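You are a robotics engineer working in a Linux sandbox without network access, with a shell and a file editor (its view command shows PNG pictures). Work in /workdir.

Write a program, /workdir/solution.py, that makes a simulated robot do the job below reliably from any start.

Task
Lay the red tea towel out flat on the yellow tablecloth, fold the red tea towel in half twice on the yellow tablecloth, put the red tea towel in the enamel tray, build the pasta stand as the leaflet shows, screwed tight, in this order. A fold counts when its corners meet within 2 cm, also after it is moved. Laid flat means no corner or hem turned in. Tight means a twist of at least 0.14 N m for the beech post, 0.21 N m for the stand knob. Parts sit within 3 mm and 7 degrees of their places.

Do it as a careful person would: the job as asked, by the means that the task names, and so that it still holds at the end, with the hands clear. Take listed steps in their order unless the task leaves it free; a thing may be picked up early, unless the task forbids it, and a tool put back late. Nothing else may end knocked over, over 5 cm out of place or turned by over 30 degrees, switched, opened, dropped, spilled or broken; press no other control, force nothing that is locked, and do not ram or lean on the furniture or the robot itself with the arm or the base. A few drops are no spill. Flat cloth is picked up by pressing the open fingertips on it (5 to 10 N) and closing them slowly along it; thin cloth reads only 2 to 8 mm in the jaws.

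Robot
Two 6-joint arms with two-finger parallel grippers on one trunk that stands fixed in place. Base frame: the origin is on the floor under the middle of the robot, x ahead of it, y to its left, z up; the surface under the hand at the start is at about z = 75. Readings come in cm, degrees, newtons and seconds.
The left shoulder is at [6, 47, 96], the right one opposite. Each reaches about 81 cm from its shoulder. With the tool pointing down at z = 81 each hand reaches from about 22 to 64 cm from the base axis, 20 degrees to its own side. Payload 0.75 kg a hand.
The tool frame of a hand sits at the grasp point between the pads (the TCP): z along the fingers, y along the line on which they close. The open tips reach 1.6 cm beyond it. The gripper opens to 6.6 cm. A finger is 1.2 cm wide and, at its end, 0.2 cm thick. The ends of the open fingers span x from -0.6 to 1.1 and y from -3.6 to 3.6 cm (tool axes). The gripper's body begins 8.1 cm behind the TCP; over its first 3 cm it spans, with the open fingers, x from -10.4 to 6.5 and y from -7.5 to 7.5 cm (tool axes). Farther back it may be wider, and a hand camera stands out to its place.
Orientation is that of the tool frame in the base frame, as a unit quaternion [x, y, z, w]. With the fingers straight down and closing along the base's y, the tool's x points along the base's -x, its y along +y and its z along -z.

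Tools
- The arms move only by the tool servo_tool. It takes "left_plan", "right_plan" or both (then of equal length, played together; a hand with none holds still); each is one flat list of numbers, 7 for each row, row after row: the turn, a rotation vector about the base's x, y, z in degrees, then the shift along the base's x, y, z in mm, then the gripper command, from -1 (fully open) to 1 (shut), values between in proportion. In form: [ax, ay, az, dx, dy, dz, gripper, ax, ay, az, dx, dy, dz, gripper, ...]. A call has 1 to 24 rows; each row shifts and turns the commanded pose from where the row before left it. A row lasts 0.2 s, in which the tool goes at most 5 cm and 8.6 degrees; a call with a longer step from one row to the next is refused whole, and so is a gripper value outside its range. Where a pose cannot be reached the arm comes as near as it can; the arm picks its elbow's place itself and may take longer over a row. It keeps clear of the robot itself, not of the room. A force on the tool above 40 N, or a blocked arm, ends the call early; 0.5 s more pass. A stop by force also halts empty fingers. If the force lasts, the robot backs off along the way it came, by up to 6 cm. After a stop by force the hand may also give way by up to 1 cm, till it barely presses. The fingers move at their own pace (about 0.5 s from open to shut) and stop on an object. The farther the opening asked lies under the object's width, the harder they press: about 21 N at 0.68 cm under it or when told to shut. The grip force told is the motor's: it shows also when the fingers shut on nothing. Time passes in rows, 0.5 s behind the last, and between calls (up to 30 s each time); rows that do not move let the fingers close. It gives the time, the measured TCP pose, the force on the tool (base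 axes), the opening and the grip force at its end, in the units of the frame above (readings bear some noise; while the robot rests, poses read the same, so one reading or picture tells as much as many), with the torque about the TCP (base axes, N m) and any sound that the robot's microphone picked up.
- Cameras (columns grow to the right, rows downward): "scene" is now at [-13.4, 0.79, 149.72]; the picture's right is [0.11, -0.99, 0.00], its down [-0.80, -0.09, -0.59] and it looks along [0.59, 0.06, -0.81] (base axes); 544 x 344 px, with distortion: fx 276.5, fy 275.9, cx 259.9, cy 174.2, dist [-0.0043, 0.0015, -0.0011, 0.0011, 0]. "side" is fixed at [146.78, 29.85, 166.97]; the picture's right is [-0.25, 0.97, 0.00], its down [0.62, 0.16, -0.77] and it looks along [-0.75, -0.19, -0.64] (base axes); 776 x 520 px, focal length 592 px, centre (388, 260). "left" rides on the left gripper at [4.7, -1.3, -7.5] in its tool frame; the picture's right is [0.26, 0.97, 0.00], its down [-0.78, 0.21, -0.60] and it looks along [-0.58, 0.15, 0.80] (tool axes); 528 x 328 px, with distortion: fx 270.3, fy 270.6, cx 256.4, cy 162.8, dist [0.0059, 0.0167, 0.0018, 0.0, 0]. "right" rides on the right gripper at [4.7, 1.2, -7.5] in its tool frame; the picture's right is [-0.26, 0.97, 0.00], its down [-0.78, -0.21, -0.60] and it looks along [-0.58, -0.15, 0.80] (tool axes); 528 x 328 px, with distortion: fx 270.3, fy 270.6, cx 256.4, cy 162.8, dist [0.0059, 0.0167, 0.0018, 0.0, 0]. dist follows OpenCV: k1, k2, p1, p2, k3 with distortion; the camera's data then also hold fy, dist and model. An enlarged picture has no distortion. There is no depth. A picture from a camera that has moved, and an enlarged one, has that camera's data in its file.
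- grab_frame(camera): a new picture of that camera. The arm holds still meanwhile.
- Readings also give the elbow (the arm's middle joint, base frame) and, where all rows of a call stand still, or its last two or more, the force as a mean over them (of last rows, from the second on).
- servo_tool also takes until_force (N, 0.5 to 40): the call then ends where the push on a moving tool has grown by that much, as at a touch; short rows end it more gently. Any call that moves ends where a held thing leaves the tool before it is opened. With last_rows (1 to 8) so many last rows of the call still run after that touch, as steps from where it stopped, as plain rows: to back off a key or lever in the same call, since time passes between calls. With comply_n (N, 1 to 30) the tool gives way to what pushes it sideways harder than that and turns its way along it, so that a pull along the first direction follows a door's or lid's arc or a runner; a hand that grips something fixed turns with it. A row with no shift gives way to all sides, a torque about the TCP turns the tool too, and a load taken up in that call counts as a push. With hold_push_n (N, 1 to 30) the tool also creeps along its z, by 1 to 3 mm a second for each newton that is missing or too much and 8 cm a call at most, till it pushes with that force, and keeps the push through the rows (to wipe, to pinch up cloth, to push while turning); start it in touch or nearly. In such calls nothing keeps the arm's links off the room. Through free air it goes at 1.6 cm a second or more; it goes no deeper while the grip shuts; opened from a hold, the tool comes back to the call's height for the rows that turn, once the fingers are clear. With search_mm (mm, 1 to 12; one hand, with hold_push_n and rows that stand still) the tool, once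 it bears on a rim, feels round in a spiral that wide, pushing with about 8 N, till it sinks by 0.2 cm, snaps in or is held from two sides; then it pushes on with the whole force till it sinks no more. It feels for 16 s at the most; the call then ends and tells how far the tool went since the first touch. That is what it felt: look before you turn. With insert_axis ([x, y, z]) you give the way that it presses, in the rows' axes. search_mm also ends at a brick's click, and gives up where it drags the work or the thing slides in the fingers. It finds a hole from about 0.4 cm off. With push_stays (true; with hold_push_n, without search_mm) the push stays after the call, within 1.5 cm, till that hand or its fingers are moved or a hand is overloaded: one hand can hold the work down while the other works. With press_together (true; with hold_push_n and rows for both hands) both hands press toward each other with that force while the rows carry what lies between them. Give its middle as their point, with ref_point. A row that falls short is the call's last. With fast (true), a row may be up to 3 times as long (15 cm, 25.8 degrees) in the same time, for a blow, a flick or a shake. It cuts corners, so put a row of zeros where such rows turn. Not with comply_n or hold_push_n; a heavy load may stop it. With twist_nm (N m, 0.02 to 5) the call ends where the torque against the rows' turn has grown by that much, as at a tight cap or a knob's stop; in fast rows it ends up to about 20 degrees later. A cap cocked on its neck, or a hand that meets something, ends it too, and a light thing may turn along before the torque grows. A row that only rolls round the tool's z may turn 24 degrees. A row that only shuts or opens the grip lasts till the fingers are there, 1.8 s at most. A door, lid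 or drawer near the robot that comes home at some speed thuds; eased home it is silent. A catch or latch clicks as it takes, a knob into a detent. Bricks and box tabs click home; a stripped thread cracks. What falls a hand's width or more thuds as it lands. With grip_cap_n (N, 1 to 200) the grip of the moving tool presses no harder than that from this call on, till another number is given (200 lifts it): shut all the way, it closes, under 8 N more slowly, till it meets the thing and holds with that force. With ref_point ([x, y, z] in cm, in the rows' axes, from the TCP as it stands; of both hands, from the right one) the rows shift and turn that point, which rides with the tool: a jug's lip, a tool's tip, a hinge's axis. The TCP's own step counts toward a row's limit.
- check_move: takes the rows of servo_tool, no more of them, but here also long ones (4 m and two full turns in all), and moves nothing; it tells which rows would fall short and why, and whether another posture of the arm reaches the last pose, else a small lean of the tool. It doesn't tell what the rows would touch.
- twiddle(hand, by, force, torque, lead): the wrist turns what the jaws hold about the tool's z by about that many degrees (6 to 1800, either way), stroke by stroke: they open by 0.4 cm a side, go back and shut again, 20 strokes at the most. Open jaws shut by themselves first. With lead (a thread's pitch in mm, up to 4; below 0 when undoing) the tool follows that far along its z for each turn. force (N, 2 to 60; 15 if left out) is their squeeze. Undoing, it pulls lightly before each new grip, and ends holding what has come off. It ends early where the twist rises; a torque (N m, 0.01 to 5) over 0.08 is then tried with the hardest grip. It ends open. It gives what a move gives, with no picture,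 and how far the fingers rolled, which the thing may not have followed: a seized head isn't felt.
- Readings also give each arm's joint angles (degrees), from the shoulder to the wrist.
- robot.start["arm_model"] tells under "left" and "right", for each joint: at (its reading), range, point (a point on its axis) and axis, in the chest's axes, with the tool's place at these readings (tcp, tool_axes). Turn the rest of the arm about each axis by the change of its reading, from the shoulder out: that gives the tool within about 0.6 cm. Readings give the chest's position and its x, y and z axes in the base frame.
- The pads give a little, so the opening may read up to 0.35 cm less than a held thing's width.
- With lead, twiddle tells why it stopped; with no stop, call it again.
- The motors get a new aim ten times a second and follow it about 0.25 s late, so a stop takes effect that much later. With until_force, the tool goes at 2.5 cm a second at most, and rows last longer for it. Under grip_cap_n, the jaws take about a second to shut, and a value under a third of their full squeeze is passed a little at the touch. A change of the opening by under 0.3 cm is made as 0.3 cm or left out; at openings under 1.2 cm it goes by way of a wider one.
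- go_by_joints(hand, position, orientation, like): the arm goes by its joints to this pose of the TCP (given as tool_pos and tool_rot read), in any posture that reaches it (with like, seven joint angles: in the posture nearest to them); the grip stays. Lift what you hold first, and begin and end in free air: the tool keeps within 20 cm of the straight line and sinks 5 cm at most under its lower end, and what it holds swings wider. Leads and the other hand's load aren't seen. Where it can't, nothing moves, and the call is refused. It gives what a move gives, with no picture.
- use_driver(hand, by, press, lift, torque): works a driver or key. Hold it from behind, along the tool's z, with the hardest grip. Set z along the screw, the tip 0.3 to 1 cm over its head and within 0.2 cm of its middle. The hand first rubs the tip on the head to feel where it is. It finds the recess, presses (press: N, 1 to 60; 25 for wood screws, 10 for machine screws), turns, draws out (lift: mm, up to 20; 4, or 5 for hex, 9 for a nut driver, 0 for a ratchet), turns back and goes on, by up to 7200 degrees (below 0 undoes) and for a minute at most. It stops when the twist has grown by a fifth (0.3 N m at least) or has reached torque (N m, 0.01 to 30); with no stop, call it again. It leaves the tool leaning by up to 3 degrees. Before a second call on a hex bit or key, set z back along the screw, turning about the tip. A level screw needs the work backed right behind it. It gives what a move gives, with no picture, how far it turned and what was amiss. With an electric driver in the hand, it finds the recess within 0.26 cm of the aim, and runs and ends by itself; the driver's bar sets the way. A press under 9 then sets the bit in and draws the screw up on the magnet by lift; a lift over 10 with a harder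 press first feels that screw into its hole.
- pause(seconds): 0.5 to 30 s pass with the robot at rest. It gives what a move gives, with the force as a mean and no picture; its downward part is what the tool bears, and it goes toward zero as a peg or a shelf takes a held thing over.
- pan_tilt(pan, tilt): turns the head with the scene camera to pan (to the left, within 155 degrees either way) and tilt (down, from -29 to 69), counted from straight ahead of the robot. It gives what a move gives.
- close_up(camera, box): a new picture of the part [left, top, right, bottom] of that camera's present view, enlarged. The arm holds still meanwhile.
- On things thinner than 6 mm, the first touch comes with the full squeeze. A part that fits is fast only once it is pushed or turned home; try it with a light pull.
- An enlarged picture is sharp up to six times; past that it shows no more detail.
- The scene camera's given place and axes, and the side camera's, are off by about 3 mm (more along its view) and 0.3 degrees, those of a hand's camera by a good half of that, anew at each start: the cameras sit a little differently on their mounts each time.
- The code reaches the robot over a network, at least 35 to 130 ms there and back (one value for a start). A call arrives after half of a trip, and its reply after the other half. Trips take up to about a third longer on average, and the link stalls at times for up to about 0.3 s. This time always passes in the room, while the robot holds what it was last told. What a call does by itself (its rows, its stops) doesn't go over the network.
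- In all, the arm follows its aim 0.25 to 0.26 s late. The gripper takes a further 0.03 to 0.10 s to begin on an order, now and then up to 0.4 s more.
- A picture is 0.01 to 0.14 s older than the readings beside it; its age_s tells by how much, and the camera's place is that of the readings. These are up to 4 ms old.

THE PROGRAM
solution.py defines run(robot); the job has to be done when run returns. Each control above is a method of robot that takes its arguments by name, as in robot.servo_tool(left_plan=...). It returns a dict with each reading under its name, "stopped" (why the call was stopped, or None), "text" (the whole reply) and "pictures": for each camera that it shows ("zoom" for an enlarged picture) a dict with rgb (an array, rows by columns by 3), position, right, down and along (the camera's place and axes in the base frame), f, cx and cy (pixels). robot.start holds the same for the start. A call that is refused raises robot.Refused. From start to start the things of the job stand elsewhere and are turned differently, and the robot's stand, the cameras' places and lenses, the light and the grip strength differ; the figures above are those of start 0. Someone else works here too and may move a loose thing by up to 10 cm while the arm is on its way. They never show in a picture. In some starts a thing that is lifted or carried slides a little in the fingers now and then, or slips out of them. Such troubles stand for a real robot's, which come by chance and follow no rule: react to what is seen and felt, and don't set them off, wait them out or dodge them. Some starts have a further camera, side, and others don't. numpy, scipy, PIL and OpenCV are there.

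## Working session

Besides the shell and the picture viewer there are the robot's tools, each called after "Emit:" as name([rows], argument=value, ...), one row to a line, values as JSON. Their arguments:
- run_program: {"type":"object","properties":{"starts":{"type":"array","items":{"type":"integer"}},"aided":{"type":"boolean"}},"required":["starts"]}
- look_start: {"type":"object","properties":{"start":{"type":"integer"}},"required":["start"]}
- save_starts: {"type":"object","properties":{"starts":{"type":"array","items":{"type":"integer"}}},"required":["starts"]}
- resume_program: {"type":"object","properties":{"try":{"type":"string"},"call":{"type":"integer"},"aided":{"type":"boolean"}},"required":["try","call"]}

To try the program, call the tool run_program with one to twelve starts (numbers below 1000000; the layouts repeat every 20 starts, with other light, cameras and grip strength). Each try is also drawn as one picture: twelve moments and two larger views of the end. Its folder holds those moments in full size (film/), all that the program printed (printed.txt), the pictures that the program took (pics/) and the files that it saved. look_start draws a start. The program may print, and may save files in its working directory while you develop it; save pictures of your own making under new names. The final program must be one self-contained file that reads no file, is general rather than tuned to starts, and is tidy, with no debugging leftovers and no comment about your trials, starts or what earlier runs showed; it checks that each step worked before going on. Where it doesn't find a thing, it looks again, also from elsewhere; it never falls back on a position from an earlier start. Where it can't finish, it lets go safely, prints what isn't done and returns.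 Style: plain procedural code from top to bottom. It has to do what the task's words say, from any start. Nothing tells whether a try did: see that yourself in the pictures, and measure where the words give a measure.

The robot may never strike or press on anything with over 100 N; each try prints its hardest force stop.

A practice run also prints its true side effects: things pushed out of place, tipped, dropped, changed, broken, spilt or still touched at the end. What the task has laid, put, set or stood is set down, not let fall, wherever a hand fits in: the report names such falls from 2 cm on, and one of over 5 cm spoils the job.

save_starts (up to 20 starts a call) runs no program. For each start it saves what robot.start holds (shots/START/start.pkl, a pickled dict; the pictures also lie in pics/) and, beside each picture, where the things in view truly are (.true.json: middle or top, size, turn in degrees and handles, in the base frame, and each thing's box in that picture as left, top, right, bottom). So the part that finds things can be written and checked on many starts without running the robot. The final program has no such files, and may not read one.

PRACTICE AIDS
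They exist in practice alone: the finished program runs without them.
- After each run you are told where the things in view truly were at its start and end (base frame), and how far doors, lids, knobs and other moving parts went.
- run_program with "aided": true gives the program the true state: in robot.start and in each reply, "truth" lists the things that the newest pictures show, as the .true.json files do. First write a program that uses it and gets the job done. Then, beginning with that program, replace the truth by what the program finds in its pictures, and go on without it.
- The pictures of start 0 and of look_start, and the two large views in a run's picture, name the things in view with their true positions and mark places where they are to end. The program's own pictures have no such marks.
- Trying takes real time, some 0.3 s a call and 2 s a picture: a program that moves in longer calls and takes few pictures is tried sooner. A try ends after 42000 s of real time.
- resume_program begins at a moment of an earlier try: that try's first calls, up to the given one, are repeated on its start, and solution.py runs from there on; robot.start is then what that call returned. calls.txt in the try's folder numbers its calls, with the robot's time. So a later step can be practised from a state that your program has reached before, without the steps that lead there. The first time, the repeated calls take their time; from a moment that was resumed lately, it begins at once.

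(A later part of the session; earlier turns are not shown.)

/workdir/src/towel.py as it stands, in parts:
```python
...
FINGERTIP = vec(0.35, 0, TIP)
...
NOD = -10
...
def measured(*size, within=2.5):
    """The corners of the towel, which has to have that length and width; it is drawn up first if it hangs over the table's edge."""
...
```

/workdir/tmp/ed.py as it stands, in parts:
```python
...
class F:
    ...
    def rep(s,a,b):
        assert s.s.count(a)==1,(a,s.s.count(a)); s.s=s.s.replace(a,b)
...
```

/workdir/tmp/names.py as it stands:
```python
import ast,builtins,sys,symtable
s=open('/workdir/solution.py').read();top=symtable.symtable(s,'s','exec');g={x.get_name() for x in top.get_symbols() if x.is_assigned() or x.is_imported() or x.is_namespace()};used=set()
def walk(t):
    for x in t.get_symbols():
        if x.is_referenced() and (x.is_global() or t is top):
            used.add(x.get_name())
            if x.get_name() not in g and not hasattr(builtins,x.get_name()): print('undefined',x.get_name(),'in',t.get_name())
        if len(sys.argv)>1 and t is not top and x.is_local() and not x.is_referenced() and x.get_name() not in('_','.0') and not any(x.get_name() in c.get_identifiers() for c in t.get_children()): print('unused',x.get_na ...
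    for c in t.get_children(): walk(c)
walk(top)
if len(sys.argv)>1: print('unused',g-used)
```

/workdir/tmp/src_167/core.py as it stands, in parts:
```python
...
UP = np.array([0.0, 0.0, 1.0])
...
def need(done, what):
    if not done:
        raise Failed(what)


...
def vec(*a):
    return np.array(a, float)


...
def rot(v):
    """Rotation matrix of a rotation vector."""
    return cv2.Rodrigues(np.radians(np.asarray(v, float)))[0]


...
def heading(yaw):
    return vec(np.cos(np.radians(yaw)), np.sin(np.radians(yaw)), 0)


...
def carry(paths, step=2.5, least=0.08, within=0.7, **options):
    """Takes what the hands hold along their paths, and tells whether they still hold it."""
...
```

```bash
cd /workdir && python3 tmp/r1.py 164 165 167 168 2>&1 | cut -c1-260 | tail -70; cat src/t8.py; cat mk.sh
```

```text
      rL   rR  | f1 right x y, left x y | even: r short, side, l short, side | G W
337 13.1 12.7 | -0.6 -0.6 -1.2 -0.4 |  0.0  0.8 -0.6  0.7 |  0.7  2.1 | 12.7/13.1 x-0.5/-0.2
320 13.1 12.7 | -0.5  0.1  0.9 -0.1 |  0.0 -0.4  1.4 -0.3 |  0.7  2.4 | 12.7/13.1 x-0.1/0.6
411 14.7 11.9 |  0.1 -0.4  0.1 -0.4 |  0.3 -0.1  0.6  0.0 |  1.0  1.4 | 12.7/13.1 x0.1/1.0 ; 12.7/14.2 x0.3/0.9 ; 12.7/14.9 x0.0/0.8 ; 12.7/15.5 x-0.6/0.4 ; 12.7/15.6 x-0.7/-0.6 ; 11.9/15.7 x0.1/-1.1 ; 11.9/14.8 x0.1/0.3 ; 11.9/14.7 x-0.1/0.5
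358 14.8 12.7 | -0.7 -0.2 -0.3 -0.6 |  0.2  0.4  0.6  0.4 |  1.1  2.0 | 12.7/13.1 x0.3/0.8 ; 12.7/14.3 x0.3/0.7 ; 12.7/14.8 x0.1/0.1
397 14.8 12.7 | -0.4 -1.0 -0.3 -1.0 |  0.9  0.3  1.3  0.6 |  1.3  1.4 | 12.7/13.1 x-0.1/0.7 ; 12.7/14.3 x0.1/0.5 ; 12.7/14.8 x0.0/0.1
335 14.9 12.7 | -0.4 -0.3  0.1 -0.1 |  0.0  0.3  0.4  0.0 |  1.0  1.1 | 12.7/13.1 x0.1/0.7 ; 12.7/14.3 x0.0/0.7 ; 12.7/14.9 x-0.3/0.1
354 14.9 12.7 | -0.2 -0.2  0.0 -0.5 |  0.0  0.1  0.6  0.1 |  1.0  1.5 | 12.7/13.1 x-0.1/0.7 ; 12.7/14.4 x0.1/0.6 ; 12.7/14.9 x0.0/0.1
382 15.0 13.1 | -0.9 -1.0 -0.1  0.3 | -0.5  0.4  0.4 -0.5 |  1.4  1.6 | 12.7/13.1 x0.4/0.8 ; 12.8/13.7 x0.4/0.8 ; 13.1/14.3 x-0.1/0.7 ; 13.1/15.0 x-0.3/0.2
327 15.0 12.7 | -1.9 -0.4  0.5  0.2 | -0.7  0.3  0.8 -0.8 |  1.5  1.9 | 12.7/13.1 x0.1/0.8 ; 12.7/14.1 x0.2/0.8 ; 12.7/15.0 x-0.7/0.4
385 15.0 12.7 | -0.3 -0.1 -0.1 -0.1 |  0.0  0.1  0.2  0.0 |  0.8  1.3 | 12.7/13.1 x0.0/0.8 ; 12.7/14.2 x0.2/0.9 ; 12.7/14.7 x-0.2/0.4 ; 12.7/15.0 x-0.1/0.3
407 15.0 12.7 |  0.0 -0.2  0.3 -0.2 |  0.0  0.2  0.4  0.1 |  0.8  1.9 | 12.7/13.1 x-0.0/0.7 ; 12.7/14.2 x-0.0/0.7 ; 12.7/15.0 x0.1/0.1
412 15.0 13.4 | -0.9 -0.1 -0.2 -0.8 |  0.4  0.0  0.9  0.1 |  1.1  2.2 | 12.7/13.1 x0.6/0.8 ; 13.4/14.6 x0.1/0.4 ; 13.4/15.0 x-0.3/-0.1
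342 15.0 12.7 | -0.7 -0.7 -0.2 -0.6 |  0.5  0.0  1.1  0.4 |  nan  nan | 12.7/13.1 x-0.3/0.7 ; 12.7/14.2 x0.0/0.6 ; 12.7/14.8 x-0.1/0.3 ; 12.7/15.0 x-0.1/0.0
321 15.1 12.7 | -0.5  0.0  0.4  0.0 | -0.3 -0.3  1.3 -0.4 |  2.3  2.4 | 12.7/13.1 x-0.1/0.7 ; 12.7/14.4 x-0.0/0.7 ; 12.7/15.1 x-0.3/0.3
323 15.1 11.5 | -0.7  0.0  0.1  0.3 | -0.6  0.2  0.2 -0.4 |  nan  nan | 12.7/13.1 x-0.1/0.7 ; 12.7/14.3 x0.2/0.8 ; 12.7/15.1 x-1.0/0.1 ; 12.0/15.1 x-1.1/-0.1 ; 11.5/15.1 x-0.5/0.1
404 15.1 13.2 | -0.3 -0.9 -0.1 -0.4 |  0.9  0.5  1.1  0.2 |  1.6  1.7 | 12.7/13.1 x0.0/0.8 ; 12.7/13.9 x0.4/0.8 ; 13.2/14.5 x-0.2/0.6 ; 13.2/15.1 x-0.0/-0.2
400 15.2 13.6 | -0.3 -0.7 -0.4 -0.5 |  0.7  0.4  0.6  0.4 |  1.1  1.6 | 12.7/13.1 x0.4/1.0 ; 13.6/14.3 x-0.1/0.9 ; 13.6/15.2 x0.1/-0.1
395 15.2 12.7 |  0.1 -0.5 -0.4 -0.6 |  0.3  0.4  0.6  0.3 | -0.3  nan | 12.7/13.1 x-0.1/0.8 ; 12.7/14.0 x0.1/0.8 ; 12.7/14.8 x-0.0/0.7 ; 12.7/15.2 x-0.2/-0.0
336 15.2 12.7 | -0.3 -0.5 -0.4 -0.2 |  0.5 -0.1  1.0  0.0 |  1.4  1.6 | 12.7/13.1 x0.3/0.8 ; 12.7/14.4 x-0.0/0.8 ; 12.7/15.2 x-0.2/0.1
353 15.3 12.7 | -0.4 -1.2  0.3 -0.2 |  0.4  1.1  0.5  0.1 |  0.9  2.2 | 12.7/13.1 x-0.3/0.8 ; 12.7/13.8 x-0.1/0.6 ; 12.7/14.4 x-0.1/0.7 ; 12.7/14.8 x-0.4/0.4 ; 12.7/15.3 x-0.2/0.2
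357 15.3 12.7 | -0.8 -0.3  0.1 -0.2 |  0.2  0.2  0.7  0.0 |  0.8  1.6 | 12.7/13.1 x-0.0/0.6 ; 12.7/14.4 x0.1/0.5 ; 12.7/15.1 x-0.2/0.5 ; 12.7/15.3 x-0.3/-0.1
384 15.4 12.7 | -0.3 -0.4  0.6  0.3 |  0.2 -0.1  1.0 -0.6 |  0.7  1.2 | 12.7/13.1 x0.3/0.5 ; 12.7/13.9 x0.4/0.6 ; 12.7/14.6 x0.2/0.7 ; 12.7/15.4 x-0.0/0.3
396 15.4 12.7 | -0.2 -0.9 -0.6 -0.6 |  0.3  0.7 -0.1  0.8 |  2.2  nan | 12.7/13.1 x0.1/0.8 ; 12.7/13.8 x0.0/0.8 ; 12.7/14.4 x-0.1/0.6 ; 12.7/15.4 x-0.1/0.0
393 15.4 12.7 | -1.1  0.2  0.1  0.0 | -0.8  0.0  0.3  0.0 |  1.2  nan | 12.7/13.1 x-0.1/0.8 ; 12.7/14.1 x0.0/0.8 ; 12.7/14.8 x-0.3/0.4 ; 12.7/15.4 x-0.4/-0.1
338 15.4 13.2 | -0.7 -1.0 -0.3 -0.1 |  0.0  0.4  0.2  0.0 |  0.9  1.4 | 12.7/13.1 x0.5/0.8 ; 12.7/14.2 x0.5/0.9 ; 13.2/14.8 x0.1/0.9 ; 13.2/15.4 x-0.3/0.2
343 15.4 12.7 | -1.0 -0.2  0.2 -0.3 |  0.5 -0.3  1.1 -0.1 |  1.2  1.8 | 12.7/13.1 x0.1/0.9 ; 12.7/13.9 x0.2/1.0 ; 12.7/14.7 x-0.0/0.8 ; 12.7/15.4 x0.1/0.1
402 15.4 12.7 | -0.6 -0.6  0.1 -0.5 |  0.3  0.3  0.5  0.1 |  0.9  1.7 | 12.7/13.1 x-0.2/0.8 ; 12.7/14.1 x-0.1/0.8 ; 12.7/14.7 x-0.4/0.6 ; 12.7/15.4 x-0.1/-0.1
339 15.4 12.7 | -0.3 -0.4  0.3 -0.1 |  0.2  0.1  1.0 -0.3 |  1.6  1.4 | 12.7/13.1 x0.4/0.8 ; 12.7/14.1 x0.2/0.8 ; 12.7/14.8 x0.1/0.8 ; 12.7/15.4 x-0.1/0.4
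405 15.4 13.3 |  0.1 -0.8  0.1 -0.4 |  0.9  0.3  0.8 -0.1 |  0.9  1.2 | 12.7/13.1 x0.1/0.7 ; 12.7/13.9 x0.5/0.6 ; 13.3/14.7 x-0.1/0.6 ; 13.3/15.4 x-0.1/0.3
340 15.5 12.7 | -0.2 -0.1 -0.4  0.0 |  0.5 -0.4  0.6 -0.1 |  1.4  2.2 | 12.7/13.1 x0.2/0.6 ; 12.7/13.9 x0.3/0.6 ; 12.7/14.7 x0.0/0.8 ; 12.7/15.5 x0.2/-0.4
399 15.5 12.7 | -0.9 -0.3 -0.4 -0.3 |  0.0  0.5 -0.3  0.5 |  0.5  2.3 | 12.7/13.1 x0.0/0.9 ; 12.7/14.2 x0.2/0.9 ; 12.7/14.9 x-0.0/0.5 ; 12.7/15.5 x-0.2/-0.1
398 15.5 12.7 | -0.8 -0.6 -0.5 -0.5 |  0.3  0.6  0.5  0.2 |  0.9  1.9 | 12.7/13.1 x0.0/0.8 ; 12.7/14.2 x0.2/0.8 ; 12.7/14.8 x0.1/0.8 ; 12.7/15.5 x-0.1/0.2
387 15.5 12.7 | -0.3 -0.7 -0.5 -1.0 |  0.0  0.1  0.8  0.1 |  0.9  nan | 12.7/13.1 x-0.1/0.7 ; 12.7/14.4 x0.2/0.8 ; 12.7/15.2 x0.2/0.3 ; 12.7/15.5 x0.1/-0.4
333 15.6 11.5 | -2.0  0.8  0.3  0.7 | -2.7  0.7  0.0 -1.1 |  0.7  6.5 | 12.7/13.1 x0.2/1.2 ; 12.7/14.4 x0.0/1.2 ; 12.7/15.3 x-0.6/0.9 ; 12.7/15.9 x-1.8/0.3 ; 11.5/15.9 x-2.0/-0.5 ; 11.5/15.3 x-2.6/0.5 ; 11.5/15.3 x-1.5/0.9 ; 11.5/15.6 x-2.1/0.5
403 15.6 12.7 | -0.8 -0.2 -0.2 -0.6 | -0.2  0.3  0.4  0.4 |  0.8  1.4 | 12.7/13.1 x0.2/0.7 ; 12.7/14.2 x0.2/0.7 ; 12.7/15.0 x-0.0/0.4 ; 12.7/15.6 x-0.1/-0.3
332 15.7 11.5 | -1.1 -0.8 -0.4 -0.3 |  0.3  0.6  0.4  0.2 |  1.4  1.7 | 12.7/13.1 x0.3/0.8 ; 12.7/14.1 x0.4/0.7 ; 12.7/14.7 x0.1/0.8 ; 12.7/15.5 x-0.8/0.8 ; 12.7/16.1 x-1.7/-0.4 ; 11.5/15.7 x-1.6/-0.1 ; 11.5/15.7 x-2.1/-0.1 ; 11.5/15.7 x-0.3/0.3
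344 15.7 12.7 | -0.6 -0.2  0.2 -0.2 |  0.2 -0.1  1.1 -0.1 |  1.3  1.6 | 12.7/13.1 x-0.0/0.7 ; 12.7/14.5 x0.1/0.7 ; 12.7/15.4 x0.1/0.3 ; 12.7/15.7 x-0.2/-0.0
341 15.8 12.7 |  0.2 -0.9 -0.8 -0.8 |  0.5  0.5  0.4  0.7 |  0.9  1.8 | 12.7/13.1 x0.0/0.9 ; 12.7/14.2 x0.1/0.8 ; 12.7/15.2 x0.1/0.6 ; 12.7/15.8 x0.4/-0.7
352 16.0 12.7 | -0.9  0.0  0.1  0.1 | -0.5  0.3  0.2 -0.2 |  1.1  2.6 | 12.7/13.1 x0.1/0.6 ; 12.7/14.3 x0.2/0.6 ; 12.7/14.7 x0.1/0.7 ; 12.7/15.4 x-0.3/0.7 ; 12.7/16.0 x-0.6/0.1
401 16.0 13.2 | -0.9  0.0  0.3  0.0 | -0.8  0.3  0.6 -0.2 |  0.7  1.7 | 12.7/13.1 x0.4/0.9 ; 13.0/14.4 x0.5/0.8 ; 13.2/15.1 x0.3/0.6 ; 13.2/16.0 x-0.3/0.1
345 16.0 13.5 | -1.1 -0.4 -0.6  0.0 | -0.5  0.7 -0.5  0.2 |  0.2  1.2 | 12.7/13.1 x0.6/0.7 ; 13.5/14.1 x0.3/0.6 ; 13.5/14.7 x0.1/0.8 ; 13.5/15.3 x-0.6/0.4 ; 13.5/15.7 x-0.2/0.4 ; 13.5/16.0 x-0.4/-0.5
406 16.1 12.1 | -1.2  0.5  1.1 -0.1 | -1.1  0.2  1.6 -0.9 | -0.4 15.3 | 12.7/13.1 x-1.2/1.1 ; 12.1/14.0 x0.3/0.6 ; 12.1/14.7 x0.4/0.7 ; 12.1/15.4 x0.3/0.7 ; 12.1/16.1 x-0.6/0.2
346 16.3 14.2 | -0.3 -0.1 -0.3  0.0 |  0.2  0.3  0.2 -0.3 |  1.0  1.4 | 12.7/13.1 x0.5/1.1 ; 13.5/14.2 x0.6/1.0 ; 14.2/15.0 x0.3/1.0 ; 14.2/15.6 x0.0/0.8 ; 14.2/16.3 x-0.1/0.1
334 16.4 11.5 | -1.6  0.5  1.1  0.4 | -0.8 -0.2  0.8 -1.1 |  1.7  3.0 | 12.7/13.1 x-0.2/1.0 ; 12.7/14.5 x-0.1/0.9 ; 12.7/15.1 x-0.4/0.7 ; 12.7/16.0 x-1.6/0.3 ; 11.5/16.0 x-0.0/0.6 ; 11.5/16.4 x-0.2/0.5
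380 16.7 12.7 |  0.2 -0.1  0.2 -0.5 |  0.5  0.0  0.5  0.3 |  1.0  2.4 | 12.7/13.1 x-0.0/0.6 ; 12.7/14.6 x0.2/0.5 ; 12.7/15.1 x0.2/0.4 ; 12.7/15.7 x0.2/0.5 ; 12.7/16.3 x0.1/0.3 ; 12.7/16.7 x0.0/0.0
[15.37 12.72 -0.6  -0.3   0.   -0.2   0.2   0.3   0.6   0.    1.    1.73] [0.65 0.52 0.49 0.43 0.46 0.36 0.63 0.32 0.47 0.43 0.5  2.28]
LIMIT = 4800
K = START % 20
def quiet(f):
    def g(*a, **k):
        try: return f(*a, **k)
        except (KeyError, TypeError, IndexError): pass
    return g
errs, tp = quiet(errs), quiet(tp)
_see_layers = see_layers
@quiet
def log_overlap(c, short, over, inward, beside, fold):
    log('layers %d short %4.1f over %4.1f' % (fold, short, over))
    t = tc(); t = t[np.sort(np.argsort(np.linalg.norm(t - c, axis=1))[:2 * fold])]
    if fold == 1: t = t[np.argsort(t[:, 2])]
    log('OVERLAP %d short %4.1f over %4.1f' % (fold, short, over), 'in', ((t - c) @ inward).round(1), 'side', ((t - c) @ beside).round(1), 'z', (t - c)[:, 2].round(1), 'W%.1f' % max(norm(a - b) for a in t for b in t))
def see_layers(corner, inward, beside, fold):
    r = _see_layers(corner, inward, beside, fold)
    log_overlap(*r, inward, beside, fold)
    return r
LIMIT = 1900
def build_stand(): pass
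PASSES = 1
#!/bin/sh
# mk.sh EXP [cp]: x.py + exp
cat src/x.py src/$1.py > src/_e.py && python3 build.py _e ${2:-runs/011_start0/cp_cal.pkl}
```

```bash
cd /workdir && cat > tmp/e169.py <<'EOF'
import sys; sys.path.append('tmp')
from ed import F
with F('towel') as f:
    f.rep("NOD = -10\n", "")
    f.rep("""    steps = (0, 3, 10, 0), (2, 9, 48, 0), (7, 25, 48, 0), (7, 25, NOD, 15), (7, 25, NOD, 15), (7, 25, 48, 0)
    path = [(point + vec(0, -back, up), rot(turn * UP) @ rot(dip * heading(10)) @ R) for back, up, dip, turn in steps]
    need(carry({"left": [(p - R @ FINGERTIP, R) for p, R in path]}, 1.5, within=2.5), "the towel slipped from the hand")
""", """    path = [(point + vec(0, -back, up), rot(dip * heading(10)) @ R) for back, up, dip in ((0, 3, 10), (2, 9, 48), (7, 25, 48))]
    need(carry({"left": [(p - R @ FINGERTIP, R) for p, R in path]}, 1.5), "the towel slipped from the hand")
""")
    f.rep("    measured(length, width)\n", "    measured(length, width, within=5)\n")
    f.rep("SPARE[1], (0.45, 0.25))", "SPARE[1], (0.45, 0.25), (2, 3.4))")
    f.rep("within, nearest=(2, 2), beyond=0.0):", "within, nearest, beyond=0.0):")
    f.rep("def measured(*size, within=2.5):", "def measured(*size, within):")
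EOF
python3 tmp/e169.py; grep -n "measured(" src/*.py | grep -v "^src/_e\|^src/t[0-9]"; sed -i 's/^LIMIT = 1900/LIMIT = 2400/' src/t8.py; sed -n 690,775p src/towel.py; sed -n 815,860p src/towel.py
```

```text
src/towel.py:626:def measured(*size, within):
src/towel.py:640:    measured(length, width, within=5)
src/towel.py:648:    measured(length, width, within=3)
src/towel.py:658:    corners = measured(TOWEL[0] / 2, TOWEL[1], within=4.5)
    return edge - 3 * beside, short, over


def jog(edge, way, short):
    """One finger pins what shows beyond the top layer at that point of the edge, and the other draws the top layer up to it."""
    inset, wide, slope = max(0.42, short - 1.6), 5.0, 5
    by = min(short - inset + 0.7, 2.3)
    R = rot(slope * np.cross(way, UP)) @ tool(closing_along(way, edge, "left"))
    p = edge + (inset + wide / 2 + 0.15) * way - R @ FINGERTIP
    travel({"left": (p - 1.5 * way + 4.5 * UP, R)}, TABLE + 8, opening=wide)
    p = p + edge_off("left", edge, way) * way
    for height in (2.5, 0.6):
        reach({"left": (p + height * UP, R)}, 0.3, 1.5)
    hs('down')
    press({"left": slope * np.sign(R[:, 1] @ way)}, 6)
    hs('pressed'); peek(True)
    S["grip"]["left"] = wide - by
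    bear({"left": sum((row((ORIGIN, LEVEL), (-by / 8 * way, LEVEL), wide - by * k / 4) for k in range(1, 5)), [])}, 6)
    peek(True)
    shift("left", 2.5 * UP + 0.6 * way, rest=0)


def even_up(k, crease, fold):
    """Makes the layers meet at the towel's corner k, which lies across that fold from the corner crease; tells whether they do."""
    corners = see_towel()["corners"]
    beside = unit(corners[crease - 2] - corners[k])
    inward = np.cross(beside, UP) * np.sign(np.cross(beside, UP) @ (corners[crease] - corners[k]))
    corner, short, over = see_layers(corners[k], inward, beside, fold)
    for _ in range(2):
        if short > 1.15 - 0.25 * fold:
            jog(corner + 4 * beside, unit(inward - 0.4 * (fold - 1) * beside), short)
            errs('JOGGED')
        pat(corner + 0.4 * inward + 0.4 * fold * UP, unit(inward + beside))
        corner, short, over = see_layers(corner, inward, beside, fold)
        if short < 0.9:
            break
    return short < 1.9 and over < 1.3


def see_packet():
    """The corners of the twice folded towel."""
    towel = see_towel()
    size = np.sort(cv2.minAreaRect(towel["outline"][:, :2].astype(np.float32))[1])
    log('packet', size); errs('now')
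    need(abs(size - np.sort(TOWEL) / 2 - 0.5).max() < 3, "the towel is not folded evenly")
    return towel["corners"]


def side_in(m, low, high):
    """Where between low and high a map shows the table's left side."""
    return step_in(m, np.float32(~m["bare"]), 1, ((S["edge"] + 3, low), (S["edge"] + 18, min(high, AREA[1][1] - 1)))) + 0.1


def find_side(m):
    """Where the table ends on the left, judged by a map and then more exactly from beside the left hand's fingertips."""
    rough = side_in(m, S["board"] + 55, np.inf)
    travel({"left": fingertips("left", vec(S["edge"] + 8.8, rough - 2, TABLE), 3, 60)}, TABLE + 8, opening=OPEN, rest=3)
    side = side_in(table_map(look("left"), TABLE), rough - 2.4, rough + 2.4)
    log('SIDE', rough, side)
    return side


def slide_to_side():
    """Slides the folded towel to the table's left side till its four corners stand out over it; returns where to take them, and how it is turned."""
    for _ in range(4):
        m = table_map(from_above(on_table(-2, 48.5) + 6 * UP, 20), TABLE)
        side = S["side"] = S.get("side") or find_side(m)
        x, y, _ = places(np.dstack(np.indices(m["towel"].shape))).transpose(2, 0, 1)
        within = (x > S["edge"] + 1) & (y < side - 1.5)
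        if (m["towel"] & within).sum() * CELL ** 2 < 150:
            m = see_towel()["map"]
        outline = largest(m["towel"] & within)
        need(len(outline) > 100, "the towel is not to be seen")
        S["towel"], (tip, yaw) = places(outline), open_corner(m, filled(outline, within))
        start, end = tip - PINNED * heading(yaw + DIAGONAL), vec(S["edge"] + 8.8, side - 1.4, TABLE)
        log('overhang', side, 'tip', tip, 'yaw', yaw, end - start); tw('seen')
        if start[1] > end[1] - 2.5:
            return vec(tip[0] + 0.8, side + 0.7, TABLE - 0.1), yaw
        stroke(np.linspace(start, end, 3), np.clip(68 - yaw, -apart(start, end), apart(start, end)), 1.5)
    raise Failed("the towel's corners do not stand out over the table's side")


def take_stack(point):
    """The left hand takes the four corners by their faces, one finger under them, and lifts the towel till it hangs from them."""
    for yaw in range(20, 70, 2):
        R = rot(-75 * heading(yaw)) @ tool(yaw)
    log('in tray', abs((outline - middle) @ rot(yaw * UP)).max(0))
    return len(outline) and (abs((outline - middle) @ rot(yaw * UP))[:, :2] < vec(*TRAY) / 2 + 1.8).all()


def fold_and_stow():
    """Does the towel's steps, with the tray slid aside; tells whether the corners meet, which only the last pass may leave undone."""
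    leeway, last = 0.5 * S["failures"], S["failures"] == PASSES - 1
    attempt(move_tray, (on_table(31.5, TOWEL[1] + 10.5 + TRAY[0] / 2), 90))
    attempt(lay_flat, leeway, tries=8)
    attempt(fold_once)
    attempt(turn_out_hem, 14.5)
    checkpoint('fold1')
    attempt(turn_round)
    checkpoint('turned')
    even = attempt(even_up, 3, 0, 1) and attempt(even_up, 2, 1, 1)
    need(even or last, "the corners do not meet after the first fold")
    checkpoint('even1')
    attempt(fold_again)
    attempt(turn_out_hem, 16.5)
    checkpoint('fold2')
    see_packet()
    even = attempt(even_up, 3, 2, 2) and even
    need(even or last, "the corners do not meet after the second fold")
    checkpoint('even2')
    attempt(lay_in_tray)
    checkpoint('in')
    need(in_tray(), "the towel is not in the tray")
    return even


def make_room():
    """Finds the free part of the tablecloth; if the right hand could not work there, pushes the board with the stand's parts a little aside."""
    see_towel()
    S["edge"], S["board"] = free_area(table_map(see_table(), TABLE))
    log('edge', S["edge"], S["board"])
    first, goal = S["board"], max(S["board"] - 3.9, shoulder("right")[1] + 59)
    for _ in range(3 * (first > goal + 1.5)):
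        if S["board"] > goal + 0.7:
            stroke([on_table(22, 2.2), on_table(22, goal - S["board"] + 0.4)])
            let_down()
            S["board"] = free_area(table_map(see_table(), TABLE))[1]
            log('board', S["board"])
    if S["board"] != first:
        survey()
```

```bash
cd /workdir && ./mk.sh t8 && python3 tmp/names.py | grep undefined | grep -v 'in top'; cp -r src tmp/src_169
```

```text
call 52
```

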